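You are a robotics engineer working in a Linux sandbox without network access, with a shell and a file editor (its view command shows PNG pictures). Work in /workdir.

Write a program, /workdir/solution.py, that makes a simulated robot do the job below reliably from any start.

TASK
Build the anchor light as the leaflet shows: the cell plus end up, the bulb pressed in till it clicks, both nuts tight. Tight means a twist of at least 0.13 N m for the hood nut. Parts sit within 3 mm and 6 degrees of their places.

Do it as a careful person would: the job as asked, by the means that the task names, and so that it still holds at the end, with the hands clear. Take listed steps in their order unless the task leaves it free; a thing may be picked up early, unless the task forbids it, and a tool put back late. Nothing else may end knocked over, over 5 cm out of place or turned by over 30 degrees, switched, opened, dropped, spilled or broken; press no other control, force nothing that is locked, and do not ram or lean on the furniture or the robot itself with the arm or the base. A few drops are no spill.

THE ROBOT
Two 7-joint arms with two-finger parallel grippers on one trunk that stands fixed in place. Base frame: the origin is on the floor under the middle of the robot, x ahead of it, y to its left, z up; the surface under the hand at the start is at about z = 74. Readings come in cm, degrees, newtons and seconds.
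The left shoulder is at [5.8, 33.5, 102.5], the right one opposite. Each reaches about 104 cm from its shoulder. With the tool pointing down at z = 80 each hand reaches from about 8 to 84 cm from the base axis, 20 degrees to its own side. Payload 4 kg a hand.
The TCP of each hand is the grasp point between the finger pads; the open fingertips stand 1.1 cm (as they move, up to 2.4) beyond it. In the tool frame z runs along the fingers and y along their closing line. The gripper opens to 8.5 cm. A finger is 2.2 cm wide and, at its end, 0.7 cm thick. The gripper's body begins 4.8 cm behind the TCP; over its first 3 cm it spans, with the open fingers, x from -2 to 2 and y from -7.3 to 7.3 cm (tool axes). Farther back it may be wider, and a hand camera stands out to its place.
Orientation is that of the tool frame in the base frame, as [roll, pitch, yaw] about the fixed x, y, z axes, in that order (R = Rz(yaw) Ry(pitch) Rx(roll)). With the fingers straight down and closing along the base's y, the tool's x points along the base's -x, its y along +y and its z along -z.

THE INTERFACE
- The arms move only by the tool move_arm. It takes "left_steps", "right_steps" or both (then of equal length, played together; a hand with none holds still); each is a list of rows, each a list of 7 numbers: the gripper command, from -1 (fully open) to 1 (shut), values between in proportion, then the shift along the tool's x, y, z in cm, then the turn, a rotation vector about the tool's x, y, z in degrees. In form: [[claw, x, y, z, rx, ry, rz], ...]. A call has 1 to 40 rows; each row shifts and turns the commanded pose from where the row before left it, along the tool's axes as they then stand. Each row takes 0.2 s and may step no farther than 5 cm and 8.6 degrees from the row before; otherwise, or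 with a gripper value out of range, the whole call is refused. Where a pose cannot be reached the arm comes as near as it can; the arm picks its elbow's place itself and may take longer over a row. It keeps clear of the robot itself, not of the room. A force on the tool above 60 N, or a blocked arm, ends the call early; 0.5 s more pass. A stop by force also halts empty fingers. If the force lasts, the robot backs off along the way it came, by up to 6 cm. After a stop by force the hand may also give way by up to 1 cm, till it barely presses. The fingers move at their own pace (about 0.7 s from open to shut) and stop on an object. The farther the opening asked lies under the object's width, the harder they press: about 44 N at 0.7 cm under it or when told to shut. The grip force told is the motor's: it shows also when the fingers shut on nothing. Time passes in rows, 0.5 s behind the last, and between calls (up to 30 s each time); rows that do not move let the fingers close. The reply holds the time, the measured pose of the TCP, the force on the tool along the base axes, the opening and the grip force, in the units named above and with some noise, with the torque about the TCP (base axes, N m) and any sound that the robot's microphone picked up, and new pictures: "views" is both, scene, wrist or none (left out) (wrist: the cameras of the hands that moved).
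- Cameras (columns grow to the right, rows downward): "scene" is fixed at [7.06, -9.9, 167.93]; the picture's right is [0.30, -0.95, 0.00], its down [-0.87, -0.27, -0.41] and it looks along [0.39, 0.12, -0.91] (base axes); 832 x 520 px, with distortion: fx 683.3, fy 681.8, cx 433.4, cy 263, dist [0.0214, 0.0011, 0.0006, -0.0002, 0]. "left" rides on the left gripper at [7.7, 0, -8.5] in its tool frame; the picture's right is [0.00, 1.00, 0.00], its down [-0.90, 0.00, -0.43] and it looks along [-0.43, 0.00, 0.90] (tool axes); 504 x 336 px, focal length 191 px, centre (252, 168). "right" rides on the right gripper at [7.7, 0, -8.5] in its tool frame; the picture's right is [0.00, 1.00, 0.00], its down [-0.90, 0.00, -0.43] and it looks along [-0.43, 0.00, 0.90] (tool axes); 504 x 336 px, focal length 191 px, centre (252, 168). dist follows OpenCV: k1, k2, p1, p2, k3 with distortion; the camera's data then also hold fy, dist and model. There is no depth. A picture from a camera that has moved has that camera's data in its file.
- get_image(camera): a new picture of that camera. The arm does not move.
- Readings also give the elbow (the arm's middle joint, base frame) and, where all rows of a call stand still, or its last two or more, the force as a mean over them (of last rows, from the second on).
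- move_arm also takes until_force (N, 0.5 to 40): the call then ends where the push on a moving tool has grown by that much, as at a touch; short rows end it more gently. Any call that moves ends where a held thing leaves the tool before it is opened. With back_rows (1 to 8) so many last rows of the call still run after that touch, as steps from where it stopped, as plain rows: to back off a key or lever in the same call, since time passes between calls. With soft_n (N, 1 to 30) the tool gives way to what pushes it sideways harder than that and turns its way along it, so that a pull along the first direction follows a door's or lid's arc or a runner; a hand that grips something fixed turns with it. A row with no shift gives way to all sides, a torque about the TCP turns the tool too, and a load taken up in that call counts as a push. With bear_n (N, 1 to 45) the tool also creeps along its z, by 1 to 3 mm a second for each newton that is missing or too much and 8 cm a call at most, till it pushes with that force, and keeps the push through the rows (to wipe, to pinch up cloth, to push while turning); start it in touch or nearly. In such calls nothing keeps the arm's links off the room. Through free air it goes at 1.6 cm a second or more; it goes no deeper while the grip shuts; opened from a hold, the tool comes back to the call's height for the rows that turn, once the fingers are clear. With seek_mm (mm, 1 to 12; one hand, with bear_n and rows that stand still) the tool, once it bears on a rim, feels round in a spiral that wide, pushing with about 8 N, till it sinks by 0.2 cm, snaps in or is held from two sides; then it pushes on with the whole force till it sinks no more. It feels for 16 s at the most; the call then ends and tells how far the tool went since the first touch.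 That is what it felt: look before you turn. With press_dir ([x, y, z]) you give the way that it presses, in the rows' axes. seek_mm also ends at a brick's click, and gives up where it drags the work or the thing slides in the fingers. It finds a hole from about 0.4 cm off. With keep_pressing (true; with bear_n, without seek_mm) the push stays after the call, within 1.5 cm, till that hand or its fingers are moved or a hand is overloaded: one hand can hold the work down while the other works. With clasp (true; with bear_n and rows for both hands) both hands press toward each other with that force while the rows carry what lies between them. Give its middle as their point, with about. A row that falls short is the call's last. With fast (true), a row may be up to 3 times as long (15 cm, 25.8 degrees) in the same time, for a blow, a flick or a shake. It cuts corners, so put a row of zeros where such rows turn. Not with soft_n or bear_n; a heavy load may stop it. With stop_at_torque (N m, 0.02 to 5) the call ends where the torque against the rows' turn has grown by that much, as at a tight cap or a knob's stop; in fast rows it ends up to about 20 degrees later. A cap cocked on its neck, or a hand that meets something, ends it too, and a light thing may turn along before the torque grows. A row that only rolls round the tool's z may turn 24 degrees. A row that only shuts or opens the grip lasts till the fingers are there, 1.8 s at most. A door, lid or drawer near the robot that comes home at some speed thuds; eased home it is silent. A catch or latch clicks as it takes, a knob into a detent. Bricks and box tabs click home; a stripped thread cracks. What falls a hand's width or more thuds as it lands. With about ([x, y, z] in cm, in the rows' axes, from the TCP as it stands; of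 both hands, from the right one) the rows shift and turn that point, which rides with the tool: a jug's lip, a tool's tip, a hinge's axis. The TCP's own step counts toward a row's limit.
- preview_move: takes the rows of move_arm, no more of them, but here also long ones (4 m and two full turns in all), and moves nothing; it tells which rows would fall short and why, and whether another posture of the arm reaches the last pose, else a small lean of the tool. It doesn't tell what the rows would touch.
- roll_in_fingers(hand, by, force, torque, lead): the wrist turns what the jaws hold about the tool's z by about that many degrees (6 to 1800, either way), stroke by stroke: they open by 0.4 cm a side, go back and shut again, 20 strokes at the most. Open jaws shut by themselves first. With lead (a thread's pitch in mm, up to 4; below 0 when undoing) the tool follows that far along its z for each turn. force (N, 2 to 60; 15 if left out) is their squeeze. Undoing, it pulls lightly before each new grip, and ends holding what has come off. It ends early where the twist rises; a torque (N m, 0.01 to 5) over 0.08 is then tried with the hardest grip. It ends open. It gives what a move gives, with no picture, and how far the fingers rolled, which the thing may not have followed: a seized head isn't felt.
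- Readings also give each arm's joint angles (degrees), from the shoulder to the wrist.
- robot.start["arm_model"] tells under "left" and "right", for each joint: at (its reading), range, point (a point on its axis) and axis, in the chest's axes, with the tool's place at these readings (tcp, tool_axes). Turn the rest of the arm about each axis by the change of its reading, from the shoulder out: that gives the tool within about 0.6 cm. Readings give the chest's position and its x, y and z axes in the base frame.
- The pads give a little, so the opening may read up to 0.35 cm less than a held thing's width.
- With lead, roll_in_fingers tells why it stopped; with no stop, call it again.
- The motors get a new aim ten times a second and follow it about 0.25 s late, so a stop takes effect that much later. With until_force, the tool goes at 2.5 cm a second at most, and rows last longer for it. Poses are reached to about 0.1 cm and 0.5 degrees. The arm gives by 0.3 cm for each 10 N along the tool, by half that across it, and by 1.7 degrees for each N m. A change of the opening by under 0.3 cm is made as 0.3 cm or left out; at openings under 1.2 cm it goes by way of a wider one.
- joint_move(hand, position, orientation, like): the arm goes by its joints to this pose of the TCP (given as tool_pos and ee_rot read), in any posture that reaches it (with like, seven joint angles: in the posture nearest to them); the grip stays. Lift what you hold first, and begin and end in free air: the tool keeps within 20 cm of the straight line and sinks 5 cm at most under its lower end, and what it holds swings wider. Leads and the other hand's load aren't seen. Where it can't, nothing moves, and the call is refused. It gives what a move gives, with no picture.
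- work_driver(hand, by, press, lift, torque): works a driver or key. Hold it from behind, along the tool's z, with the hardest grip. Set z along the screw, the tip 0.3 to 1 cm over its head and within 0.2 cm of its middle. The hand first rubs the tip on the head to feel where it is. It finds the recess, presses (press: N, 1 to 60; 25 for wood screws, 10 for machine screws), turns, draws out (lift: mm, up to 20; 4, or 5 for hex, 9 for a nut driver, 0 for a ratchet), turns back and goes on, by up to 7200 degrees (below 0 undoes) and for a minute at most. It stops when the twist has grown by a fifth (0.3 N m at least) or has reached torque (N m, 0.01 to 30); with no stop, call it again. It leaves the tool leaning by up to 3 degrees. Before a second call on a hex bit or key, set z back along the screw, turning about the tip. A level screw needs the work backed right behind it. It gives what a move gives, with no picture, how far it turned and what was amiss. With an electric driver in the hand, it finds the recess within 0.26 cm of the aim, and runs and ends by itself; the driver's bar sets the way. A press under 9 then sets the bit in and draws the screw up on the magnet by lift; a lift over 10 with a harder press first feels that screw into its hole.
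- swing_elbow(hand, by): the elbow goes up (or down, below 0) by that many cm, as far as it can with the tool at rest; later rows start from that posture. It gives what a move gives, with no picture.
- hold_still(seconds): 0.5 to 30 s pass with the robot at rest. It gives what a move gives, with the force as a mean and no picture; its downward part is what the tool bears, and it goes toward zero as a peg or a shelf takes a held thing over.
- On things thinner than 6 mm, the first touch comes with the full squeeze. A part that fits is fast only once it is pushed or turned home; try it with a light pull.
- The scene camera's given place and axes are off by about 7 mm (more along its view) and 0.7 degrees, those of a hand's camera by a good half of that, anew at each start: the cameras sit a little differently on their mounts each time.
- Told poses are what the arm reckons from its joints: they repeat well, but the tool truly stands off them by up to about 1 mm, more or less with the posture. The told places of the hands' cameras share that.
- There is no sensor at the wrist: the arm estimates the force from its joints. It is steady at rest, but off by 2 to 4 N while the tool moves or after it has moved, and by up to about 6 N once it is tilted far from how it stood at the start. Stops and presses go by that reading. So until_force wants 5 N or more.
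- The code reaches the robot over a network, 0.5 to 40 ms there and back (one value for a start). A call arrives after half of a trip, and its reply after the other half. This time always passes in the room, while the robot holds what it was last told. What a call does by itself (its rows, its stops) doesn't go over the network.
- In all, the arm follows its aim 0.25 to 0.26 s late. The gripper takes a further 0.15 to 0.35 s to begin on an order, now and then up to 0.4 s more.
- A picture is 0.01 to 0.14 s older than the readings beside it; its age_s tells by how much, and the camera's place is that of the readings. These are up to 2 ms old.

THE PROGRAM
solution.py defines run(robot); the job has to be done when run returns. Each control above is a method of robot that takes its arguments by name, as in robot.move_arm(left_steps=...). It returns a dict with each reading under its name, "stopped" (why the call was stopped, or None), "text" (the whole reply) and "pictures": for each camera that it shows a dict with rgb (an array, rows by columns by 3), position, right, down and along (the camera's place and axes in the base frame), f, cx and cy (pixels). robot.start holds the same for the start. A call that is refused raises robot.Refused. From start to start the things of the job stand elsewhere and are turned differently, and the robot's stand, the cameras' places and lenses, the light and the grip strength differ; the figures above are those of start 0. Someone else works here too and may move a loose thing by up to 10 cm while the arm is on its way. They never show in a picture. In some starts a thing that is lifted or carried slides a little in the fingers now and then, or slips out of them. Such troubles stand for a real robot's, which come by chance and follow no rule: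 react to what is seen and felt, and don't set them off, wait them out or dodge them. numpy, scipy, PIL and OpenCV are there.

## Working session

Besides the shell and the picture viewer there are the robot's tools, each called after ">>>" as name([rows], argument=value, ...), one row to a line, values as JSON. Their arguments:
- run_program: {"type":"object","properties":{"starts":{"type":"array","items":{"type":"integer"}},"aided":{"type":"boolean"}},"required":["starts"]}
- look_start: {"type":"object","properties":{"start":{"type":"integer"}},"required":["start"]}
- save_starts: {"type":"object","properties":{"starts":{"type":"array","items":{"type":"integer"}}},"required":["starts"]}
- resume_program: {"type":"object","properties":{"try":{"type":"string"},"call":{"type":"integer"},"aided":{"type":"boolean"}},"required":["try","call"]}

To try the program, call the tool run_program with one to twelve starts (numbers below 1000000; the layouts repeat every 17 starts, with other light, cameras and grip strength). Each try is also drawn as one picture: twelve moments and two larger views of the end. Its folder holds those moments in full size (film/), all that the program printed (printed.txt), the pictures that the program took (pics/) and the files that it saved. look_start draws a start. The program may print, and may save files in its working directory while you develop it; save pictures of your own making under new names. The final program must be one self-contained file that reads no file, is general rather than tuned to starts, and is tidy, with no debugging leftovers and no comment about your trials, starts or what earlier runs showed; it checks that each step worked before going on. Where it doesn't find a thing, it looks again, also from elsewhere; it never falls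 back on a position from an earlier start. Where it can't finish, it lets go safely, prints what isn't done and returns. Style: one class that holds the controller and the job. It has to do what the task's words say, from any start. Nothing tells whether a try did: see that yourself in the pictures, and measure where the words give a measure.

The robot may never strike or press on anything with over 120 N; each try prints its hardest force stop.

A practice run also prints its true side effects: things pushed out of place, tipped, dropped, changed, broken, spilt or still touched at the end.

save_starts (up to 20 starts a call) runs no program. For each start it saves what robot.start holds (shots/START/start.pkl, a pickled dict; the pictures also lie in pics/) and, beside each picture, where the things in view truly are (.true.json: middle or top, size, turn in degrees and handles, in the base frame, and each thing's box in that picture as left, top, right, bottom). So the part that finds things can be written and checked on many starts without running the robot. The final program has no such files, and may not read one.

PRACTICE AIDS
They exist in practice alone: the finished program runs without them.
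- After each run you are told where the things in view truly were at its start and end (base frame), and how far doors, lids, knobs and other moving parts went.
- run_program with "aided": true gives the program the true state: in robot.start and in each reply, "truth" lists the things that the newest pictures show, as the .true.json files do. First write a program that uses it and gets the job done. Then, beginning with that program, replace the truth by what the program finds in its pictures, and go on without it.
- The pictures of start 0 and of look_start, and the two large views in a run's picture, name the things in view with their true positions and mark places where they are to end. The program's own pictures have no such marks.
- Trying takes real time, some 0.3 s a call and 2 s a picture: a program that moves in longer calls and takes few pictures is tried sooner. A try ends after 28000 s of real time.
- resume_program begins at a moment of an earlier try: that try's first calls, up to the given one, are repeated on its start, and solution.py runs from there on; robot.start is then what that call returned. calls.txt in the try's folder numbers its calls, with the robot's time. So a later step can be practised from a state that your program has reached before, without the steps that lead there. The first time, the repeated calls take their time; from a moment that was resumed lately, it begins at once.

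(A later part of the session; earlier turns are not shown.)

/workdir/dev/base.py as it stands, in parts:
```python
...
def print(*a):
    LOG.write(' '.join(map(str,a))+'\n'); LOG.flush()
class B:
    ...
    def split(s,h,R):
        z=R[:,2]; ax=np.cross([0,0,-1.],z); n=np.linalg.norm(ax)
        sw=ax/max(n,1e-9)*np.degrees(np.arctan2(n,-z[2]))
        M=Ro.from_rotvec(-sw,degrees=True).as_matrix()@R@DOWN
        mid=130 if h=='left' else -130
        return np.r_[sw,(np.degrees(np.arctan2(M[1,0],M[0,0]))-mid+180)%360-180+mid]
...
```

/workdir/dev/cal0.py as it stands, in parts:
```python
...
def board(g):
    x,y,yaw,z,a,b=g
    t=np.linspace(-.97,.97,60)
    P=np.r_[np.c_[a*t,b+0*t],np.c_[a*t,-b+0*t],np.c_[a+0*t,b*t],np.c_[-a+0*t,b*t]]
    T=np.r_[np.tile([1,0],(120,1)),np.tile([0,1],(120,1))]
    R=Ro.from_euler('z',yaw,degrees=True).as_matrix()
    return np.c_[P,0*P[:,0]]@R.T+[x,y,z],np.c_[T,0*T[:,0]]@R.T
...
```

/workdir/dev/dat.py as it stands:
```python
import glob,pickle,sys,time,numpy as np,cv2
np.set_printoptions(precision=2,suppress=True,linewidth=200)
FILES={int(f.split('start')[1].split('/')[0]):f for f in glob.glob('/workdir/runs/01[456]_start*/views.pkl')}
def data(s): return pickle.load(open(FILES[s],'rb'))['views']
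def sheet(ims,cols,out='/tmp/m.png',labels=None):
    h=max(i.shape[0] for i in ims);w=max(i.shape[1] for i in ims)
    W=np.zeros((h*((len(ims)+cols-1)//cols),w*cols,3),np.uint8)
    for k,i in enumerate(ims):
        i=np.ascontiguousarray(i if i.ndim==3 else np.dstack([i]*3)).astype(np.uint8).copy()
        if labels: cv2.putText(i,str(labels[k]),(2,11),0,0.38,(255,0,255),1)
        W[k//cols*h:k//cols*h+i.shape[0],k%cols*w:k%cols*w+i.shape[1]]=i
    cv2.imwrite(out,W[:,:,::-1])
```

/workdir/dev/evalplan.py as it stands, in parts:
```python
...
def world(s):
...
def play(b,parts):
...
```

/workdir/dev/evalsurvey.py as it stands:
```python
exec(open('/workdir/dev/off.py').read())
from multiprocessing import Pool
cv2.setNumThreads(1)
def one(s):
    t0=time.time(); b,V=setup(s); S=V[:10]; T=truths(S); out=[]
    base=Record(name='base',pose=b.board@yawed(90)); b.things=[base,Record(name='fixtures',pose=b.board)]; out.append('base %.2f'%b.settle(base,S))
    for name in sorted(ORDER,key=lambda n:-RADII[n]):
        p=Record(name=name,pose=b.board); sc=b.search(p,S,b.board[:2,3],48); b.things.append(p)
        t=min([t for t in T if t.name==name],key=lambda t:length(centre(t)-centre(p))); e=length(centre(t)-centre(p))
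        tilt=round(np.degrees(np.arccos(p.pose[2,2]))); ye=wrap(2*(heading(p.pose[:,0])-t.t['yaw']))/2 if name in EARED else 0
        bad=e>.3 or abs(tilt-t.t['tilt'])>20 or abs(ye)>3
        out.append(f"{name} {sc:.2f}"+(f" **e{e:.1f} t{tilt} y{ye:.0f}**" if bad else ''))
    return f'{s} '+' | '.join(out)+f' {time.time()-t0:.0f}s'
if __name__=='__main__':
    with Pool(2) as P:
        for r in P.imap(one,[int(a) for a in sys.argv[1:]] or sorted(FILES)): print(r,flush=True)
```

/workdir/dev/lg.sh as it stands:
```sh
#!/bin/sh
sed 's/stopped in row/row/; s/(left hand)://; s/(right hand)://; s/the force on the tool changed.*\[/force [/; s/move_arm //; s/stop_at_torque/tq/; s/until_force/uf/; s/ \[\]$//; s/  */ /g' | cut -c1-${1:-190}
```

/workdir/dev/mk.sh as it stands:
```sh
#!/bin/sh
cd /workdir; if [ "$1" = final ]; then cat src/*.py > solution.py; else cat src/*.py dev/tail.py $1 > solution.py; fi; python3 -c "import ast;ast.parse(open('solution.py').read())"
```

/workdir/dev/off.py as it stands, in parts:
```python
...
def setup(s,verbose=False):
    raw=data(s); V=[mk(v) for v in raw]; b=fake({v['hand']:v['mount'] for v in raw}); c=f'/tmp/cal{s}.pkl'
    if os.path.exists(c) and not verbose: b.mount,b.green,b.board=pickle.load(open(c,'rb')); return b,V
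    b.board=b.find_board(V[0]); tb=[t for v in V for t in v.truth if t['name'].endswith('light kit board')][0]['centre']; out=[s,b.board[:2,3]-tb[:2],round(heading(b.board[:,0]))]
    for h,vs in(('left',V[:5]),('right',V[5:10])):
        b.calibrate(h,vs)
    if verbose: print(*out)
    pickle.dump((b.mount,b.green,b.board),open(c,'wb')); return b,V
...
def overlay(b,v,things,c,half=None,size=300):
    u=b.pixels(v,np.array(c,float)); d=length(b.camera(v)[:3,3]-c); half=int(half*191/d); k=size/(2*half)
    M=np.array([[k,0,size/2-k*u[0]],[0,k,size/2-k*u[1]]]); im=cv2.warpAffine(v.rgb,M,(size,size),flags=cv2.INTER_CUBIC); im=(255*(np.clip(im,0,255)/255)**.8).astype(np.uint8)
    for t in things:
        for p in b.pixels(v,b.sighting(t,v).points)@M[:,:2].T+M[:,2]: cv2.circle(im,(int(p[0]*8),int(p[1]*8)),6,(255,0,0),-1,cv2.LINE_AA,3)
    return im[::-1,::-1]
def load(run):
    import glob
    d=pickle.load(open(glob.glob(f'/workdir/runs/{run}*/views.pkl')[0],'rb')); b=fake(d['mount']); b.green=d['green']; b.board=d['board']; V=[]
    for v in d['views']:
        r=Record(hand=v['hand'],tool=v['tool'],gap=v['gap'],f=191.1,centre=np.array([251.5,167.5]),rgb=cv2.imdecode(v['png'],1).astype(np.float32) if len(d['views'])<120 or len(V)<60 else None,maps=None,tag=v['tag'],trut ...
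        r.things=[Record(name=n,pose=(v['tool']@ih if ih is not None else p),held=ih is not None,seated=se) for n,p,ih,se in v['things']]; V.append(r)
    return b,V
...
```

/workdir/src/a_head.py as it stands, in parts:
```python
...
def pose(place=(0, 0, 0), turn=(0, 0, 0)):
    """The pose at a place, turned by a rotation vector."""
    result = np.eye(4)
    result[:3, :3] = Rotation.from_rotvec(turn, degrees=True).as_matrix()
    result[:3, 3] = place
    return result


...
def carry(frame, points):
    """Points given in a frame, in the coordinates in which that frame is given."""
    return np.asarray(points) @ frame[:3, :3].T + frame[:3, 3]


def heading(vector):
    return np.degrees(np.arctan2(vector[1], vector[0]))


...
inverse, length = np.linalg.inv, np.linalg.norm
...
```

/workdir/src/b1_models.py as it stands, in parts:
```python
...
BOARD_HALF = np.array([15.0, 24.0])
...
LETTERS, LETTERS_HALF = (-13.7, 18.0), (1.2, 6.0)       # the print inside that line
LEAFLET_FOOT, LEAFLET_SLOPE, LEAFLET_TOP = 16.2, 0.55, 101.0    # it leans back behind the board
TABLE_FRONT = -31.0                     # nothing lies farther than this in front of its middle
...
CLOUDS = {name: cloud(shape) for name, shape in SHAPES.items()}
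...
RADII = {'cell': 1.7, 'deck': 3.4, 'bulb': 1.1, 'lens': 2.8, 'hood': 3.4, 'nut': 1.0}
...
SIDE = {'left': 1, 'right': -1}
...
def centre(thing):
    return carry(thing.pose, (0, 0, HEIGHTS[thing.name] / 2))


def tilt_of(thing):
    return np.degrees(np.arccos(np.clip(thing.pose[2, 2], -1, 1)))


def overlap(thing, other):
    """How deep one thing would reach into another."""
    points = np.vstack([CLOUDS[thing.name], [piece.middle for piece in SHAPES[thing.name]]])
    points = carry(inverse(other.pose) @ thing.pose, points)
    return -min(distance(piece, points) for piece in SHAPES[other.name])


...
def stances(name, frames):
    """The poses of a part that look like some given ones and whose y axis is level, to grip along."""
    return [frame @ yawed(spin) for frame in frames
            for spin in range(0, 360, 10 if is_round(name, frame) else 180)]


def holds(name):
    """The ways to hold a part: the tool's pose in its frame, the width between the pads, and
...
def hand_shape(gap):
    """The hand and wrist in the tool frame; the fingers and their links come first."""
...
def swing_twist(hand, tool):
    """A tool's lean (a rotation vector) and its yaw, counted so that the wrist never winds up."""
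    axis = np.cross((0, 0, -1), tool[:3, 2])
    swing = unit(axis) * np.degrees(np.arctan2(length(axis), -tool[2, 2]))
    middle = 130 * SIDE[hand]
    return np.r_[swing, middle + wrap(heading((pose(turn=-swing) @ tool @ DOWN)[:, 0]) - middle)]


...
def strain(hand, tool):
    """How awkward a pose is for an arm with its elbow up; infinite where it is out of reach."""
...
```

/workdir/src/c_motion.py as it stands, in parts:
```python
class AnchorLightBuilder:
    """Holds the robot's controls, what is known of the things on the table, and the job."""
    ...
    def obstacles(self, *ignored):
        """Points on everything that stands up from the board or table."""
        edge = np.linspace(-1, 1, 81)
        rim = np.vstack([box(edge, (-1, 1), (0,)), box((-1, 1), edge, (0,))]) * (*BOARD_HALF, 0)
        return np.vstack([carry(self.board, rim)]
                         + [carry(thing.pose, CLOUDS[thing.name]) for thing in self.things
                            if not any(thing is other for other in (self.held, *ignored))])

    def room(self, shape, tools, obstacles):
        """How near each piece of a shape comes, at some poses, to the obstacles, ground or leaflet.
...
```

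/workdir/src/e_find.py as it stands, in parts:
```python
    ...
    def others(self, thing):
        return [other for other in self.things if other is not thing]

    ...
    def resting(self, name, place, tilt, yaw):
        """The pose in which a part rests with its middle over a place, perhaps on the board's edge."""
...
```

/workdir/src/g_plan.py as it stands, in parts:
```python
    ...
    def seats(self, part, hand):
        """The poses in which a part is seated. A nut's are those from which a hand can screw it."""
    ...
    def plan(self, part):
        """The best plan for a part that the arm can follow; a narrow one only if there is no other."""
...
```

>>> run_program(starts=[36,37,46,48], aided=true)

```text
start 36: the program ran to its end; ended at 873 s after 407 calls; force stops 0; side effects: none; picture: runs/022_start36/film.png
truly, at the start (base frame, cm): blue cell middle [27.1, 0.5, 75.6], turned 90.0 degrees; lamp deck middle [32.6, -18.4, 76.9], turned -95.0 degrees; ribbed lens middle [57.0, -40.7, 77.1], turned 157.0 degrees; lamp hood middle [41.4, -41.7, 75.8], turned 50.0 degrees; yellow bulb middle [48.1, 12.8, 75.8], turned -173.0 degrees; hood nut middle [51.3, -21.8, 75.9], turned 178.0 degrees; hood nut middle [47.0, -18.9, 75.9], turned -151.0 degrees; anchor light base middle [46.5, -10.0, 82.4], turned -90.0 degrees; anchor light kit board middle [46.5, -10.0, 74.8], turned -90.0 degrees; anchor light leaflet middle [74.5, -8.8, 87.3], turned -88.0 degrees
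truly, at the end (base frame, cm): lamp deck middle [46.7, -9.8, 81.9], turned -90.0 degrees; ribbed lens middle [46.7, -9.8, 85.2], turned -173.0 degrees; lamp hood middle [46.6, -9.8, 89.6], turned 89.0 degrees; yellow bulb middle [46.7, -9.8, 84.5], turned 172.0 degrees; hood nut middle [46.6, -14.0, 89.7], turned -36.0 degrees; hood nut middle [46.6, -5.8, 89.7], turned -55.0 degrees
The anchor light is built.

start 37: the program ran to its end; ended at 745 s after 339 calls; force stops 0; side effects: none; picture: runs/022_start37/film.png
truly, at the start (base frame, cm): blue cell middle [30.9, 14.1, 77.9], turned 142.0 degrees; lamp deck middle [44.1, 17.8, 76.9], turned 50.0 degrees; ribbed lens middle [37.7, -19.3, 78.0], turned -168.0 degrees; lamp hood middle [30.2, 2.2, 76.7], turned -156.0 degrees; yellow bulb middle [28.0, 21.7, 75.8], turned 119.0 degrees; hood nut middle [56.0, -17.6, 75.9], turned 55.0 degrees; hood nut middle [31.4, -30.6, 75.0], turned -84.0 degrees; anchor light base middle [41.5, 0.0, 82.4], turned -90.0 degrees; anchor light kit board middle [41.5, 0.0, 74.8], turned -90.0 degrees; anchor light leaflet middle [69.4, -5.2, 87.3], turned -89.0 degrees
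truly, at the end (base frame, cm): lamp deck middle [41.5, 0.0, 81.9], turned 89.0 degrees; ribbed lens middle [41.4, -0.1, 85.2], turned -158.0 degrees; lamp hood middle [41.4, 0.0, 89.6], turned -91.0 degrees; hood nut middle [41.4, -4.1, 89.7], turned 21.0 degrees; hood nut middle [41.5, 4.1, 89.7], turned 171.0 degrees
The anchor light is built.

start 46: the program ran to its end; ended at 770 s after 364 calls; force stops 0; side effects: none; picture: runs/022_start46/film.png
truly, at the start (base frame, cm): blue cell middle [35.8, 21.3, 77.9], turned 16.0 degrees; lamp deck middle [48.5, 19.0, 76.9], turned 57.0 degrees; ribbed lens middle [49.1, -4.7, 78.0], turned -89.0 degrees; lamp hood middle [32.2, 6.6, 76.7], turned -85.0 degrees; yellow bulb middle [31.3, 32.7, 74.9], turned 135.0 degrees; hood nut middle [53.6, 1.7, 75.9], turned -156.0 degrees; hood nut middle [33.8, -22.4, 75.0], turned 82.0 degrees; anchor light base middle [41.5, 5.0, 82.4], turned -90.0 degrees; anchor light kit board middle [41.5, 5.0, 74.8], turned -90.0 degrees; anchor light leaflet middle [69.2, 5.9, 87.3], turned -89.0 degrees
truly, at the end (base frame, cm): lamp deck middle [41.4, 5.0, 81.9], turned 89.0 degrees; ribbed lens middle [41.4, 5.0, 85.2], turned -79.0 degrees; lamp hood middle [41.5, 5.0, 89.6], turned -91.0 degrees; hood nut middle [41.5, 9.1, 89.7], turned -141.0 degrees; hood nut middle [41.4, 0.9, 89.7], turned 20.0 degrees
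Trouble: the deck has been moved.
The anchor light is built.

start 48: the program ran to its end; ended at 596 s after 274 calls; force stops 0; side effects: none; picture: runs/022_start48/film.png
truly, at the start (base frame, cm): blue cell middle [40.4, -0.7, 77.9], turned 159.0 degrees; lamp deck middle [55.3, 6.9, 76.9], turned -121.0 degrees; ribbed lens middle [59.2, -9.5, 78.0], turned -126.0 degrees; lamp hood middle [42.1, -21.3, 76.7], turned -177.0 degrees; yellow bulb middle [33.3, 12.2, 75.8], turned 49.0 degrees; hood nut middle [47.3, -32.2, 75.9], turned -121.0 degrees; hood nut middle [60.9, -35.8, 75.0], turned -11.0 degrees; anchor light base middle [46.5, -10.0, 82.4], turned -90.0 degrees; anchor light kit board middle [46.5, -10.0, 74.8], turned -90.0 degrees; anchor light leaflet middle [76.0, -10.0, 87.3], turned -90.0 degrees
truly, at the end (base frame, cm): lamp deck middle [46.4, -10.0, 81.9], turned -90.0 degrees; ribbed lens middle [46.4, -10.1, 85.2], turned -106.0 degrees; lamp hood middle [46.5, -10.1, 89.6], turned -90.0 degrees; yellow bulb middle [46.4, -10.0, 84.5], turned 169.0 degrees; hood nut middle [46.4, -14.1, 89.8], turned 158.0 degrees; hood nut middle [60.9, -35.8, 75.0], turned -11.0 degrees
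Trouble: no hand can get at the nut.
Trouble: no hand can get at the nut.
Trouble: no hand can get at the nut.
Trouble: no hand can get at the nut.
Stopping: the nut could not be put in place. Not done: putting in the nut, tightening the nuts.
```

```bash
cd /workdir; cat runs/022_start48/log.txt | dev/lg.sh | tail -30; for s in 36 37 46; do echo == $s; cat runs/022_start$s/log.txt | dev/lg.sh | grep "PLAN\|TROUBLE\|TWIST\|state"; done
```

```text
 gap 2.08 42.9 Tz -0.03 yaw -44
 fit/watch nut v39 0.51 moved [-0.01 -0.01 0.04] [-0.01 0.76 0.01] err [-0. 0.04 0.01] tilt 1/0
 fit/seat base v39 0.44 moved [-0.02 -0.04 -0.03] [-0.03 -0.02 -0.2 ] err [-0.12 0.02 0.12] tilt 0/0 yaw 0.2
 {'uf': 7} right [ 46.52 -14.05 92.59] F [2.4, -0.8, 1.6] Tz 0.05 g 2.08 t 379.0 | row 9 force
 lower 0.64 [0.09 0.02]
 gap 2.08 42.8 Tz 0.05 yaw -45
 {'tq': 0.37} right [ 46.46 -14.12 92.58] F [4.7, -2.4, 0.3] Tz -0.07 g 2.05 t 392.8 | 
 gap 2.05 42.8 Tz -0.07 yaw -44
 {'tq': 0.37} right [ 46.43 -14.13 92.54] F [1.9, -0.2, -1.3] Tz 0.0 g 1.95 t 406.1 | 
 gap 1.95 33.5 Tz 0.0 yaw -45
 {'tq': 0.37} right [ 46.41 -14.1 92.43] F [3.7, -1.3, -0.1] Tz 0.04 g 1.92 t 419.7 | 
 gap 1.92 33.4 Tz 0.04 yaw -45
 {'tq': 0.37} right [ 46.46 -14.12 92.4 ] F [4.0, -1.6, -1.2] Tz -0.04 g 1.95 t 433.0 | 
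 gap 1.95 33.3 Tz -0.04 yaw -45
 {'tq': 0.37} right [ 46.4 -14.07 92.37] F [2.1, 0.2, -0.9] Tz -0.09 g 1.92 t 447.1 | 
 gap 1.92 32.8 Tz -0.09 yaw -45
 {'tq': 0.37} right [ 46.44 -14.12 92.21] F [1.5, 0.6, 0.1] Tz 0.02 g 1.92 t 461.9 | 
 gap 1.92 32.7 Tz 0.02 yaw -45
 confirm nut v40 0.63 err [ 0.03 -0.01 0.18] tilt 0/0
 confirm nut v40 0.33 err [ 0.03 -0.01 0.18] tilt 0/0
 search nut r13 v42 0.59 [ 60.89 -35.73 75. ] tilt 90 err [-0.01 0.07 0. ] tilt 90/90 1.4s
TROUBLE RuntimeError: no hand can get at the nut 475.7
 search nut r13 v44 0.57 [ 60.87 -35.73 75.01] tilt 90 err [-0.03 0.07 0.01] tilt 90/90 1.1s
TROUBLE RuntimeError: no hand can get at the nut 506.5
 search nut r13 v46 0.57 [ 61.01 -35.74 75.01] tilt 90 err [0.11 0.06 0.01] tilt 90/90 1.1s
TROUBLE RuntimeError: no hand can get at the nut 536.2
 search nut r13 v48 0.58 [ 61. -35.76 75. ] tilt 90 err [0.1 0.04 0. ] tilt 90/90 1.4s
TROUBLE RuntimeError: no hand can get at the nut 566.6
TROUBLE NoneType: None 588.7
END 595.7 [189]
== 36
PLAN cell right seats=False [25.81 0.49 76.77] lean 35 yaw -0 cost 3.4 open 5.5 -> [55.73 6.93 79.37] lean 55 yaw -80 cost 2.7 open 4.5 11.0s t=106.9
PLAN cell left seats=True [55.49 8.17 81.91] lean 0 yaw 130 cost 0.6 open 5.5 -> [46.53 -9.97 82.5 ] lean 0 yaw 100 cost 10.0 open 4.5 1.8s t=153.4
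PLAN deck right seats=True [ 32.66 -18.37 79.99] lean 0 yaw -106 cost 1.2 open 4.6 -> [ 46.5 -10.01 85.02] lean 0 yaw -100 cost 0.1 open 3.6 3.4s t=198.6
PLAN bulb left seats=False [47.33 13.01 77.49] lean 0 yaw 171 cost 0.2 open 6.9 -> [46.01 8.36 77.48] lean 0 yaw 150 cost 0.1 open 5.9 32.7s t=241.6
PLAN bulb left seats=True [47.56 9.77 77.52] lean 45 yaw 238 cost 3.3 open 4.1 -> [44.98 -9.9 86.58] lean 45 yaw 180 cost 6.4 open 3.1 4.0s t=291.4
PLAN lens right seats=True [ 57.09 -40.75 80.39] lean 0 yaw -150 cost 0.2 open 7.7 -> [46.48 -9.91 88.57] lean 0 yaw -120 cost 0.2 open 6.7 1.8s t=358.6
PLAN hood right seats=True [ 41.48 -41.77 78.57] lean 0 yaw -159 cost 0.6 open 5.1 -> [46.65 -9.96 92.49] lean 0 yaw -120 cost 0.3 open 4.1 4.0s t=398.3
PLAN nut right seats=True [ 51.39 -21.82 78.17] lean 0 yaw -190 cost 0.2 open 4.2 -> [ 46.69 -14.06 92.6 ] lean 0 yaw -45 cost 3.0 open 3.2 2.0s t=436.3
PLAN nut right seats=False [ 47.65 -19.8 78.2 ] lean 20 yaw -240 cost 1.8 open 4.2 -> [ 47.54 -24.42 78.19] lean 20 yaw -150 cost 0.3 open 3.2 13.2s t=562.4
PLAN nut right seats=True [ 46.56 -24.97 78.16] lean 0 yaw -140 cost 0.2 open 4.2 -> [46.63 -5.85 92.6 ] lean 0 yaw -45 cost 3.1 open 3.2 1.0s t=612.2
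 TWIST 34 788.0
 state hood [46.6, -9.8, 89.6] y90 t1 ; nut [46.6, -14.0, 89.8] y157 t0 ; nut [46.6, -5.8, 89.7] y-56 t0 ; base [46.6, -9.9, 82.4] y-90 t0
 TWIST 106 847.9
 state hood [46.6, -9.8, 89.6] y89 t0 ; nut [46.6, -14.0, 89.7] y-36 t0 ; nut [46.6, -5.8, 89.7] y-55 t0 ; base [46.6, -9.9, 82.4] y-90 t0
 TWIST 2 863.1
 state hood [46.6, -9.8, 89.6] y89 t0 ; nut [46.6, -14.0, 89.7] y-36 t0 ; nut [46.6, -5.8, 89.7] y-55 t0 ; base [46.6, -9.9, 82.4] y-90 t0
TROUBLE NoneType: None 867.1
== 37
PLAN cell right seats=True [30.9 14.09 81.91] lean 0 yaw -120 cost 0.4 open 5.5 -> [41.52 -0. 82.53] lean 0 yaw -100 cost 9.1 open 4.5 5.0s t=88.8
PLAN deck left seats=True [44.12 17.79 79.93] lean 0 yaw 70 cost 0.4 open 4.6 -> [41.47 0.09 85.06] lean 0 yaw 110 cost 0.4 open 3.6 3.0s t=132.5
PLAN bulb left seats=False [28.44 20.5 77.79] lean 20 yaw 120 cost 1.8 open 4.1 -> [46.69 19.83 78.43] lean 70 yaw 70 cost 5.4 open 3.1 18.9s t=187.5
PLAN bulb left seats=True [45.94 17.86 79.77] lean 0 yaw 130 cost 0.1 open 4.1 -> [41.52 -0.06 87.14] lean 0 yaw 100 cost 0.9 open 3.1 5.9s t=233.9
PLAN lens right seats=True [ 37.66 -19.29 81.33] lean 0 yaw -130 cost 0.6 open 7.7 -> [41.53 -0.15 88.6 ] lean 0 yaw -120 cost 0.3 open 6.7 1.7s t=287.7
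PLAN hood right seats=True [30.19 2.2 79.51] lean 0 yaw -146 cost 0.1 open 5.1 -> [41.49 -0.06 92.53] lean 0 yaw -80 cost 0.5 open 4.1 7.7s t=338.6
PLAN nut right seats=True [ 55.96 -17.62 78.17] lean 0 yaw -20 cost 3.4 open 4.2 -> [41.47 -4.16 92.64] lean 0 yaw -45 cost 2.8 open 3.2 1.8s t=374.2
PLAN nut left seats=True [ 31.38 -30.65 77.27] lean 0 yaw 120 cost 2.7 open 4.2 -> [41.47 4.08 92.61] lean 0 yaw 135 cost 2.1 open 3.2 4.3s t=497.9
 TWIST 5 660.9
 state hood [41.4, 0.1, 89.6] y-90 t1 ; nut [41.4, -4.1, 89.8] y-157 t0 ; nut [41.5, 4.1, 89.7] y171 t0 ; base [41.5, 0.0, 82.4] y-91 t0
 TWIST 4 714.0
 state hood [41.4, 0.0, 89.6] y-91 t0 ; nut [41.4, -4.1, 89.7] y21 t0 ; nut [41.5, 4.1, 89.7] y171 t0 ; base [41.5, 0.0, 82.4] y-91 t0
 TWIST 7 735.3
 state hood [41.4, 0.0, 89.6] y-91 t0 ; nut [41.4, -4.1, 89.7] y21 t0 ; nut [41.5, 4.1, 89.7] y171 t0 ; base [41.5, 0.0, 82.4] y-91 t0
TROUBLE NoneType: None 739.2
== 46
PLAN cell left seats=True [35.89 21.23 81.91] lean 0 yaw 130 cost 0.8 open 5.5 -> [41.54 4.96 82.54] lean 0 yaw 100 cost 9.0 open 4.5 2.0s t=85.8
PLAN deck left seats=True [48.57 18.97 79.94] lean 0 yaw 77 cost 0.2 open 4.6 -> [41.57 4.88 85.05] lean 0 yaw 110 cost 0.3 open 3.6 2.8s t=127.7
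TROUBLE RuntimeError: the deck has been moved 136.0
PLAN deck left seats=True [50.68 9.42 79.96] lean 0 yaw 81 cost 0.3 open 4.6 -> [41.57 4.88 85.05] lean 0 yaw 110 cost 0.3 open 3.6 2.9s t=156.3
PLAN bulb left seats=False [30.54 33.45 76.82] lean 0 yaw 137 cost 2.9 open 4.1 -> [40.57 19.42 77.72] lean 0 yaw 210 cost 1.1 open 3.1 27.0s t=198.8
PLAN bulb left seats=True [42.97 20.78 77.66] lean 35 yaw 29 cost 5.3 open 4.1 -> [39.8 4.58 86.3 ] lean 55 yaw 10 cost 8.2 open 3.1 4.2s t=248.7
PLAN lens right seats=True [49.1 -4.72 81.31] lean 0 yaw -130 cost 0.2 open 7.7 -> [41.37 4.95 88.51] lean 0 yaw -120 cost 0.5 open 6.7 1.9s t=311.4
PLAN hood left seats=True [32.21 6.58 79.5 ] lean 0 yaw 125 cost 1.1 open 5.1 -> [41.52 4.96 92.43] lean 0 yaw 120 cost 0.2 open 4.1 3.5s t=354.7
PLAN nut left seats=True [53.58 1.66 78.16] lean 0 yaw 120 cost 0.7 open 4.2 -> [41.49 9.02 92.54] lean 0 yaw 135 cost 2.0 open 3.2 6.0s t=400.9
PLAN nut left seats=True [ 33.82 -22.44 77.27] lean 0 yaw 100 cost 1.3 open 4.2 -> [41.57 0.78 92.54] lean 0 yaw 135 cost 2.3 open 3.2 4.4s t=530.3
 TWIST 6 698.7
 state hood [41.4, 4.9, 89.6] y-90 t1 ; nut [41.5, 9.1, 89.8] y24 t0 ; nut [41.4, 0.9, 89.7] y16 t0 ; base [41.4, 5.0, 82.4] y-90 t0
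 TWIST 8 743.7
 state hood [41.5, 5.0, 89.6] y-91 t0 ; nut [41.5, 9.1, 89.7] y-141 t0 ; nut [41.4, 0.9, 89.7] y20 t0 ; base [41.5, 5.0, 82.4] y-91 t0
 TWIST 5 759.4
 state hood [41.5, 5.0, 89.6] y-91 t0 ; nut [41.5, 9.1, 89.7] y-141 t0 ; nut [41.4, 0.9, 89.7] y20 t0 ; base [41.5, 5.0, 82.4] y-91 t0
TROUBLE NoneType: None 763.4
```

```bash
cd /workdir; cat > /tmp/p48.py <<'E'
exec(open('/workdir/dev/off.py').read())
AnchorLightBuilder.reachable=lambda self,hand,*p: True
b,V=load('022_start48')
b.things=V[43].things; b.light=[t for t in b.things if t.seated]; p=[t for t in b.things if t.name=='nut' and not t.seated][0]
print(centre(p),heading(p.pose[:,2]),tilt_of(p),p.pose[2], carry(inverse(b.board),centre(p)))
obst=b.obstacles(p)
for hold in holds('nut'):
  for st in stances('nut',[p.pose]):
    tool=st@hold.tool
    if tool[2,2]<-.3: print(np.round(np.degrees(np.arccos(-tool[2,2]))),[round(strain(h,tool),1) for h in SIDE],round(swing_twist('right',tool)[3]),b.room(hand_shape(hold.width),[tool],obst)[:4],b.room(hand_shape(hold.width+1.1),[tool],obst)[:4])
ims=[]
for i in (41,42): ims+=[overlay(b,V[i],[],centre(p),4,330),overlay(b,V[i],[p],centre(p),4,330)]
sheet(ims,4)
E
python3 /tmp/p48.py
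```

```text
[ 60.89 -35.73  75.  ] -102.57770610283892 90.03176247640015 [-1.  0. -0. 75.] [ 14.34 -25.94   0.1 ]
70.0 [inf, inf] -283 [ 0.66 -0.    1.8   1.8 ] [ 0.74 -0.51  1.8   1.8 ]
55.0 [inf, inf] -283 [0.55 0.11 1.8  0.22] [ 0.68 -0.38  1.8   1.8 ]
45.0 [inf, inf] -283 [0.57 0.19 1.8  0.73] [ 0.73 -0.3   1.8   1.8 ]
35.0 [inf, inf] -283 [0.66 0.27 1.8  1.03] [ 0.85 -0.22  1.8   1.8 ]
20.0 [inf, inf] -283 [0.52 0.33 1.8  1.26] [ 0.44 -0.16  1.8   1.8 ]
35.0 [inf, inf] -283 [ 0.16 -0.32  1.8   1.8 ] [ 0.09 -0.83  1.8   1.8 ]
45.0 [inf, inf] -283 [ 0.01 -0.44  1.8   1.8 ] [-0.16  1.8   1.8   1.8 ]
55.0 [inf, inf] -283 [-0.15  1.8   1.8   1.8 ] [-0.89  1.8   1.8   1.8 ]
0.0 [inf, inf] -283 [-0.04  1.8   1.8   1.8 ] [-0.96  1.8   1.8   1.8 ]
0.0 [inf, inf] -283 [ 0.26 -0.07  1.8   1.8 ] [ 0.18 -0.57  1.8   1.8 ]
0.0 [inf, inf] -283 [0.58 0.01 1.8  0.58] [ 0.49 -0.48  1.8   1.8 ]
0.0 [inf, inf] -283 [1.   0.13 1.8  0.69] [ 0.91 -0.37  1.8   1.8 ]
0.0 [inf, np.float64(0.2)] -193 [ 0.7  -0.07  1.8   1.8 ] [ 0.86 -0.96  1.8   1.8 ]
0.0 [inf, inf] -13 [-1.19  1.8   1.8   1.8 ] [-0.96  1.8   1.8   1.8 ]
0.0 [inf, np.float64(0.2)] -193 [ 1.51 -1.19  1.8   1.8 ] [ 1.73 -0.96  1.8   1.8 ]
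0.0 [inf, inf] -13 [-0.07  1.8   1.8   1.8 ] [-0.96  1.8   1.8   1.8 ]
70.0 [inf, np.float64(1.8)] -103 [-0.   1.8  1.8  1.8] [-0.51  1.8   1.8   1.8 ]
55.0 [inf, np.float64(1.4)] -103 [0.11 0.55 0.22 1.8 ] [-0.38  1.8   1.8   1.8 ]
45.0 [inf, np.float64(1.1)] -103 [0.19 0.57 0.73 1.8 ] [-0.3  1.8  1.8  1.8]
35.0 [inf, np.float64(0.7)] -103 [0.27 0.66 1.03 1.8 ] [-0.22  1.8   1.8   1.8 ]
20.0 [inf, np.float64(0.4)] -103 [0.33 0.52 1.26 1.8 ] [-0.16  1.8   1.8   1.8 ]
35.0 [inf, np.float64(0.5)] -103 [-0.32  1.8   1.8   1.8 ] [-0.83  1.8   1.8   1.8 ]
45.0 [inf, np.float64(0.8)] -103 [-0.44  1.8   1.8   1.8 ] [-0.96  1.8   1.8   1.8 ]
55.0 [inf, np.float64(1.3)] -103 [-0.56  1.8   1.8   1.8 ] [-1.08  1.8   1.8   1.8 ]
0.0 [inf, np.float64(0.2)] -103 [-0.16  1.8   1.8   1.8 ] [-0.65  1.8   1.8   1.8 ]
0.0 [inf, np.float64(0.2)] -103 [-0.07  1.8   1.8   1.8 ] [-0.57  1.8   1.8   1.8 ]
0.0 [inf, np.float64(0.2)] -103 [0.01 0.58 0.58 1.8 ] [-0.48  1.8   1.8   1.8 ]
0.0 [inf, np.float64(0.2)] -103 [0.13 1.   0.69 1.8 ] [-0.37  1.8   1.8   1.8 ]
0.0 [inf, inf] -13 [-1.19  1.8   1.8   1.8 ] [-0.96  1.8   1.8   1.8 ]
0.0 [inf, np.float64(0.2)] -193 [ 0.7  -0.07  1.8   1.8 ] [ 0.86 -0.96  1.8   1.8 ]
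0.0 [inf, inf] -13 [-0.07  1.8   1.8   1.8 ] [-0.96  1.8   1.8   1.8 ]
0.0 [inf, np.float64(0.2)] -193 [ 1.51 -1.19  1.8   1.8 ] [ 1.73 -0.96  1.8   1.8 ]
```

View /tmp/m.png

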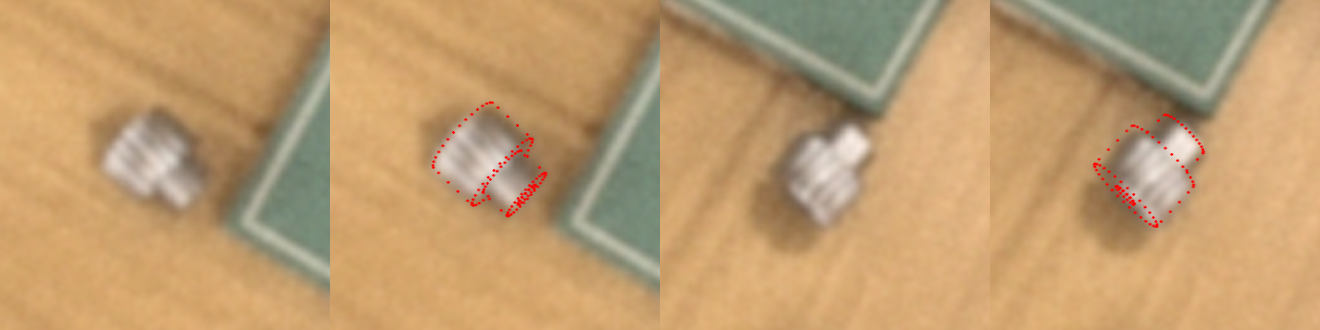

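```bash
cd /workdir; cat > /tmp/lf.py <<'E'
exec(open('/workdir/dev/off.py').read())
for s in sorted(FILES):
    b,V=setup(s); t=[t for v in V for t in v.truth if 'leaflet' in t['name']]
    if t: t=t[0]; print(s,carry(inverse(b.board),t['centre']).round(1),t['size'],t['yaw'],t['tilt'],round(heading(b.board[:,0]),1))
print(t)
b,V=load('022_start48'); sheet([V[i].rgb for i in (6,7,8,9,41,42)],3)
E
python3 /tmp/lf.py
```

```text
17 [29.4  0.1 12.4] [42.0, 19.3, 26.5] -90.0 0 -0.1
18 [28.   0.9 12.4] [42.0, 19.3, 26.5] -94.0 0 -0.1
19 [27.9  1.2 12.4] [42.0, 19.3, 26.5] -88.0 0 -0.1
20 [27.7 -5.  12.4] [42.0, 19.3, 26.5] -89.0 0 -0.3
21 [27.7 10.5 12.4] [42.0, 19.3, 26.5] -93.0 0 0.1
22 [27.6  6.3 12.4] [42.0, 19.3, 26.5] -86.0 0 -0.1
23 [29.4 -0.  12.4] [42.0, 19.3, 26.5] -90.0 0 -0.0
24 [27.9  0.8 12.4] [42.0, 19.3, 26.5] -94.0 0 0.4
25 [27.4  0.6 12.4] [42.0, 19.3, 26.5] -93.0 0 -0.0
26 [29.4  0.2 12.4] [42.0, 19.3, 26.5] -90.0 0 -0.3
27 [29.  -4.5 12.4] [42.0, 19.3, 26.5] -89.0 0 0.1
28 [29.5 -0.1 12.4] [42.0, 19.3, 26.5] -90.0 0 0.2
29 [27.6  1.  12.4] [42.0, 19.3, 26.5] -89.0 0 -0.1
30 [28.5  3.5 12.4] [42.0, 19.3, 26.5] -89.0 0 -0.2
31 [29.5  0.  12.4] [42.0, 19.3, 26.5] -90.0 0 -0.1
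32 [29.5 -0.  12.4] [42.0, 19.3, 26.5] -90.0 0 0.0
33 [ 27.3 -10.1  12.4] [42.0, 19.3, 26.5] -89.0 0 -0.1
{'name': 'anchor light leaflet', 'centre': [83.8, -5.2, 87.3], 'size': [42.0, 19.3, 26.5], 'yaw': -89.0, 'tilt': 0, 'foot_top_z': [74.0, 100.5]}
```

View /tmp/m.png

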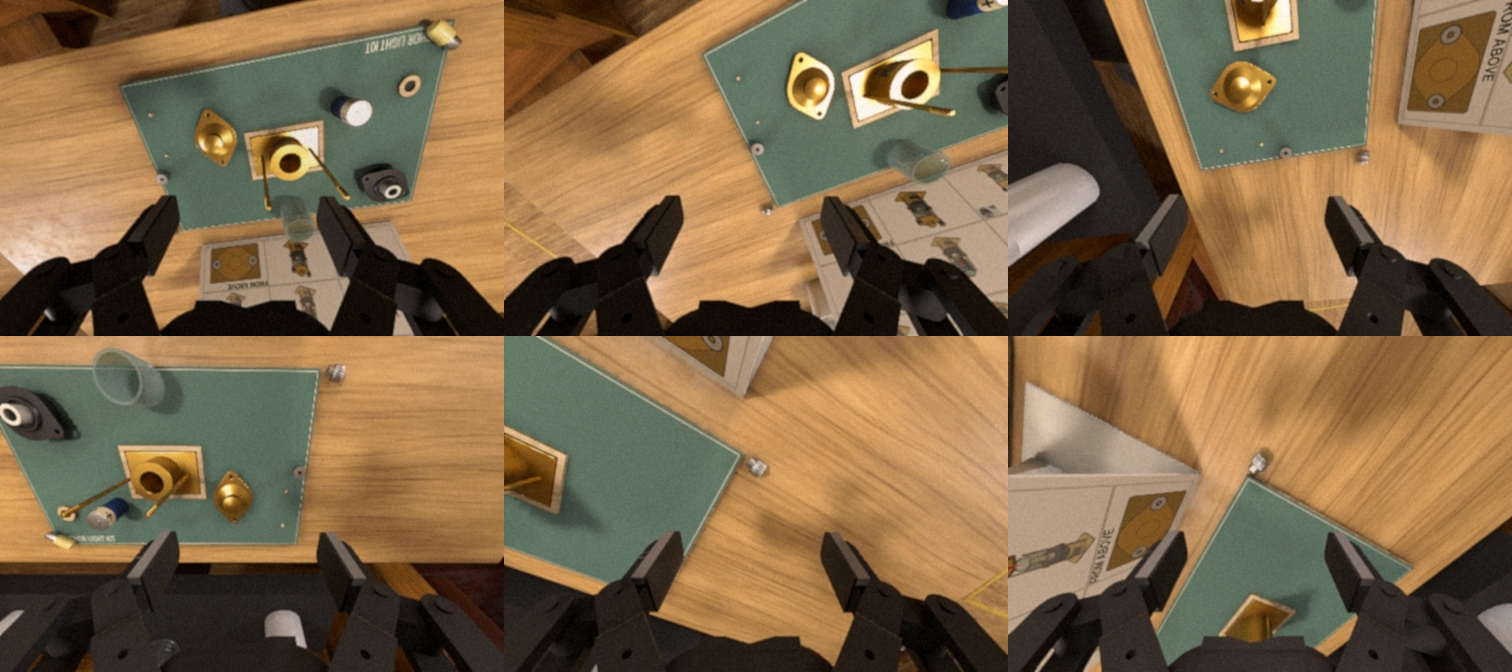

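```bash
cd /workdir; sed -i 's/LEAFLET_FOOT, LEAFLET_SLOPE, LEAFLET_TOP = 16.2,/LEAFLET_FOOT, LEAFLET_SLOPE, LEAFLET_TOP = 17.4,/' src/b1_models.py; cat > /tmp/p48b.py <<'E'
exec(open('/workdir/dev/evalplan.py').read().split("if __name__")[0])
b,V=load('022_start48')
b.things=V[43].things; b.light=[t for t in b.things if t.seated]; p=[t for t in b.things if t.name=='nut' and not t.seated][0]
print(play(b,[p]))
E
python3 /tmp/p48b.py;  OMP_NUM_THREADS=1 timeout 500 python3 dev/evalsurvey.py | cut -c1-200 | grep '\*\*'; grep -h "TROUBLE.*moved" -B2 -A2 runs/0*/log.txt | grep "settle" | cut -c1-120
```

```text
['nut r 45/-103/c6n>45/-240/c3 + r 0/-140/c0>0/-45/c3']
31 base 0.66 | deck 0.81 | hood 0.70 | lens 0.77 | cell 0.78 | bulb 0.57 | nut 0.72 | nut 0.47 **e0.5 t0 y0** 15s
  settle bulb v188 0.28 [58.48 -0.92 77.23] err [11.98  4.08 -7.37] tilt 0/0
  settle bulb v191 0.19 [58.3  -1.07 77.25] err [11.8   3.93 -7.35] tilt 0/0
  settle hood v33 0.13 [57.74 -3.48 76.71] err [ 0.64 -5.68  0.01] tilt 0/0 yaw 4.3
  settle nut v80 0.11 [32.65 16.79 75.92] err [-13.95  17.59 -13.68] tilt 90/0
  settle nut v83 0.11 [32.92 16.17 75.9 ] err [-13.68  16.97 -13.7 ] tilt 90/0
  settle nut v86 0.13 [32.67 16.73 75.92] err [-13.93  17.53 -13.68] tilt 90/0
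  settle nut v105 0.17 [32.69 16.74 75.91] err [-13.91  17.54 -13.69] tilt 90/0
  settle nut v122 0.18 [32.64 16.8  75.91] err [-13.96  17.6  -13.69] tilt 90/0
  settle nut v139 0.18 [32.68 16.71 75.92] err [-13.92  17.51 -13.68] tilt 90/0
  settle nut v142 0.14 [32.7  16.78 75.92] err [-13.9   17.58 -13.68] tilt 90/0
  settle nut v145 0.16 [32.7  16.62 75.92] err [-13.9   17.42 -13.68] tilt 90/0
  settle nut v148 0.15 [32.69 16.76 75.92] err [-13.91  17.56 -13.68] tilt 90/0
  settle nut v61 0.10 [33.09 21.61 75.9 ] err [-9.41 20.41 -0.5 ] tilt 90/82
  settle nut v64 0.25 [33.12 21.57 75.9 ] err [-9.38 20.37 -0.5 ] tilt 90/82
  settle deck v18 0.14 [57.15  8.04 76.85] err [ 1.05 -6.76 -0.05] tilt 0/0 yaw -3.2
  settle cell v17 0.17 [54.99  7.6  77.92] err [6.99 4.5  0.02] tilt 0/0
  settle deck v18 0.11 [48.45 18.96 76.87] err [-2.15  9.46 -0.03] tilt 0/0 yaw -3.8
```

```bash
cd /workdir; dev/mk.sh; cat > dev/evalmoved.py <<'E'
exec(open('/workdir/dev/evalplan.py').read().split("if __name__")[0])
rng=np.random.default_rng(int(sys.argv[1]))
for s in sorted(FILES):
    b,parts=world(s)
    for p in parts:
        home=p.pose
        for rep in range(2):
            for k in range(200):
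                a=rng.uniform(0,2*np.pi); r=rng.uniform(4,10); p.pose=home; c=centre(p)+r*np.array([np.cos(a),np.sin(a),0]); q=carry(inverse(b.board),c)
                if not(-20<q[0]<15.5 and abs(q[1])<36): continue
                if (abs(abs(q[:2])-BOARD_HALF)<RADII[p.name]).any(): continue
                tilt=90 if tilt_of(p)>45 else 0
                p.pose=b.resting(p.name,c,tilt,heading(home[:,2 if tilt else 0])+rng.uniform(-20,20))
                pts=carry(p.pose,CLOUDS[p.name]); ob=b.obstacles(p)[324:]
                from scipy.spatial import cKDTree
                gap=cKDTree(ob[:,:2]).query(pts[:,:2])[0].min()
                if gap>.5 and all(overlap(p,o)<0 for o in b.others(p)): break
            t0=time.time()
            try: pl=b.plan(p); r=f'{"seat" if pl.seats else "relay"} {pl.start.cost:.0f}'
            except RuntimeError: r='**NOPLAN**'
            print(s,p.name,q[:2].round(1),f'gap {gap:.1f}',r,f'{time.time()-t0:.0f}s',flush=True)
        p.pose=b.seats(p,'left')[0]; b.light.append(p)
E
(OMP_NUM_THREADS=1 nice python3 dev/evalmoved.py 1 > /tmp/moved1.txt 2>&1 &) ; sleep 2
```

```text
(no output)
```

>>> run_program(starts=[48,38,40,41,42,43], aided=true)

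```text
start 48: the program ran to its end; ended at 802 s after 368 calls; force stops 0; side effects: none; picture: runs/023_start48/film.png
truly, at the start (base frame, cm): blue cell middle [40.4, -0.7, 77.9], turned 159.0 degrees; lamp deck middle [55.3, 6.9, 76.9], turned -121.0 degrees; ribbed lens middle [59.2, -9.5, 78.0], turned -126.0 degrees; lamp hood middle [42.1, -21.3, 76.7], turned -177.0 degrees; yellow bulb middle [33.3, 12.2, 75.8], turned 49.0 degrees; hood nut middle [47.3, -32.2, 75.9], turned -121.0 degrees; hood nut middle [60.9, -35.8, 75.0], turned -11.0 degrees; anchor light base middle [46.5, -10.0, 82.4], turned -90.0 degrees; anchor light kit board middle [46.5, -10.0, 74.8], turned -90.0 degrees; anchor light leaflet middle [76.0, -10.0, 87.3], turned -90.0 degrees
truly, at the end (base frame, cm): lamp deck middle [46.4, -9.9, 81.9], turned -91.0 degrees; ribbed lens middle [46.4, -10.0, 85.2], turned -107.0 degrees; lamp hood middle [46.4, -10.0, 89.6], turned -91.0 degrees; yellow bulb middle [46.4, -9.9, 84.5], turned -178.0 degrees; hood nut middle [46.4, -14.1, 89.7], turned -6.0 degrees; hood nut middle [46.5, -5.9, 89.7], turned -78.0 degrees
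The anchor light is built.

start 38: the program ran to its end; ended at 687 s after 323 calls; force stops 0; side effects: none; picture: runs/023_start38/film.png
truly, at the start (base frame, cm): blue cell middle [32.0, -7.0, 77.9], turned -24.0 degrees; lamp deck middle [48.4, 14.8, 76.9], turned -17.0 degrees; ribbed lens middle [57.7, 4.2, 78.0], turned -10.0 degrees; lamp hood middle [34.4, 7.6, 76.7], turned 106.0 degrees; yellow bulb middle [59.4, 21.1, 75.8], turned -78.0 degrees; hood nut middle [52.0, -15.5, 75.9], turned -31.0 degrees; hood nut middle [47.4, -19.1, 75.9], turned -77.0 degrees; anchor light base middle [46.5, 0.0, 82.4], turned -90.0 degrees; anchor light kit board middle [46.5, 0.0, 74.8], turned -90.0 degrees; anchor light leaflet middle [74.2, 10.6, 87.3], turned -93.0 degrees
truly, at the end (base frame, cm): lamp deck middle [46.6, 0.0, 81.9], turned -90.0 degrees; ribbed lens middle [46.5, 0.0, 85.2], turned -20.0 degrees; lamp hood middle [46.5, 0.0, 89.6], turned 90.0 degrees; yellow bulb middle [46.6, 0.0, 84.5], turned -179.0 degrees; hood nut middle [46.6, 4.1, 89.7], turned -54.0 degrees; hood nut middle [46.5, -4.1, 89.7], turned 30.0 degrees
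The anchor light is built.

start 40: the program ran to its end; ended at 805 s after 375 calls; force stops 0; side effects: none; picture: runs/023_start40/film.png
truly, at the start (base frame, cm): blue cell middle [52.7, 9.9, 77.9], turned -174.0 degrees; lamp deck middle [65.4, 8.9, 76.9], turned -79.0 degrees; ribbed lens middle [51.2, -35.9, 77.1], turned 24.0 degrees; lamp hood middle [38.3, -3.7, 76.7], turned -66.0 degrees; yellow bulb middle [39.8, 15.2, 75.8], turned -109.0 degrees; hood nut middle [57.8, -8.6, 75.9], turned 31.0 degrees; hood nut middle [56.1, -15.3, 75.9], turned 75.0 degrees; anchor light base middle [51.5, -5.0, 82.4], turned -90.0 degrees; anchor light kit board middle [51.5, -5.0, 74.8], turned -90.0 degrees; anchor light leaflet middle [81.0, -5.0, 87.3], turned -90.0 degrees
truly, at the end (base frame, cm): lamp deck middle [51.6, -4.9, 81.9], turned -91.0 degrees; ribbed lens middle [51.6, -4.9, 85.2], turned 53.0 degrees; lamp hood middle [51.5, -4.9, 89.6], turned -91.0 degrees; yellow bulb middle [51.6, -4.9, 84.5], turned 171.0 degrees; hood nut middle [51.6, -0.8, 89.7], turned -133.0 degrees; hood nut middle [51.5, -9.0, 89.7], turned 139.0 degrees
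Trouble: the cell has been moved.
The anchor light is built.

start 41: the program ran to its end; ended at 823 s after 393 calls; force stops 0; side effects: none; picture: runs/023_start41/film.png
truly, at the start (base frame, cm): blue cell middle [27.8, 6.7, 77.9], turned 111.0 degrees; lamp deck middle [49.0, 20.0, 76.9], turned 104.0 degrees; ribbed lens middle [30.1, -9.3, 78.0], turned -102.0 degrees; lamp hood middle [51.0, -13.4, 76.7], turned 127.0 degrees; yellow bulb middle [35.5, 27.2, 75.8], turned 152.0 degrees; hood nut middle [53.9, -3.6, 75.9], turned -172.0 degrees; hood nut middle [41.1, -8.9, 75.9], turned 111.0 degrees; anchor light leaflet middle [69.4, 6.1, 87.3], turned -94.0 degrees; anchor light base middle [41.5, 5.0, 82.4], turned -90.0 degrees; anchor light kit board middle [41.5, 5.0, 74.8], turned -90.0 degrees
truly, at the end (base frame, cm): lamp deck middle [41.4, 5.1, 81.9], turned 90.0 degrees; ribbed lens middle [41.4, 5.0, 85.2], turned -101.0 degrees; lamp hood middle [41.4, 5.0, 89.6], turned 89.0 degrees; hood nut middle [41.4, 1.0, 89.7], turned 126.0 degrees; hood nut middle [41.4, 9.2, 89.7], turned 123.0 degrees
Trouble: the lens has been moved.
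Trouble: the right arm stopped: stopped in row 4 (right hand): the held thing left the tool; the commanded pose is now the measured one.
The anchor light is built.

start 42: the program ran to its end; ended at 878 s after 419 calls; force stops 0; side effects: none; picture: runs/023_start42/film.png
truly, at the start (base frame, cm): blue cell middle [35.6, 10.2, 77.9], turned -112.0 degrees; lamp deck middle [45.9, 14.5, 76.9], turned -175.0 degrees; ribbed lens middle [35.8, 1.4, 78.0], turned -105.0 degrees; lamp hood middle [54.9, -12.7, 76.7], turned -151.0 degrees; yellow bulb middle [47.7, 27.3, 74.9], turned 53.0 degrees; hood nut middle [42.5, -31.8, 75.0], turned -167.0 degrees; hood nut middle [41.5, -23.2, 75.9], turned -38.0 degrees; anchor light base middle [46.5, 0.0, 82.4], turned -90.0 degrees; anchor light kit board middle [46.5, 0.0, 74.8], turned -90.0 degrees; anchor light leaflet middle [73.8, 0.6, 87.3], turned -93.0 degrees
truly, at the end (base frame, cm): lamp deck middle [46.5, -0.1, 81.9], turned 89.0 degrees; ribbed lens middle [46.5, 0.0, 85.2], turned -96.0 degrees; lamp hood middle [46.4, 0.0, 89.6], turned -91.0 degrees; yellow bulb middle [46.5, 0.0, 84.5], turned -158.0 degrees; hood nut middle [46.5, -4.1, 89.7], turned -16.0 degrees; hood nut middle [46.5, 4.1, 89.7], turned -45.0 degrees
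Trouble: the deck does not go into its place.
The anchor light is built.

start 43: the program ran to its end; ended at 819 s after 374 calls; force stops 0; side effects: none; picture: runs/023_start43/film.png
truly, at the start (base frame, cm): blue cell middle [40.9, 18.5, 77.9], turned -179.0 degrees; lamp deck middle [64.1, 21.9, 76.9], turned 167.0 degrees; ribbed lens middle [43.8, -10.9, 78.0], turned 91.0 degrees; lamp hood middle [64.1, 7.5, 76.7], turned 39.0 degrees; yellow bulb middle [55.5, 28.1, 75.8], turned -62.0 degrees; hood nut middle [47.6, -27.8, 75.0], turned 25.0 degrees; hood nut middle [65.5, -3.1, 75.9], turned 136.0 degrees; anchor light base middle [51.5, 5.0, 82.4], turned -90.0 degrees; anchor light kit board middle [51.5, 5.0, 74.8], turned -90.0 degrees
truly, at the end (base frame, cm): lamp deck middle [51.6, 5.1, 81.9], turned 89.0 degrees; ribbed lens middle [51.6, 5.1, 85.2], turned 100.0 degrees; lamp hood middle [51.5, 5.0, 89.6], turned 89.0 degrees; hood nut middle [51.4, 0.9, 89.7], turned -4.0 degrees; hood nut middle [51.5, 9.1, 89.7], turned -169.0 degrees
Trouble: the lens has been moved.
The anchor light is built.
```

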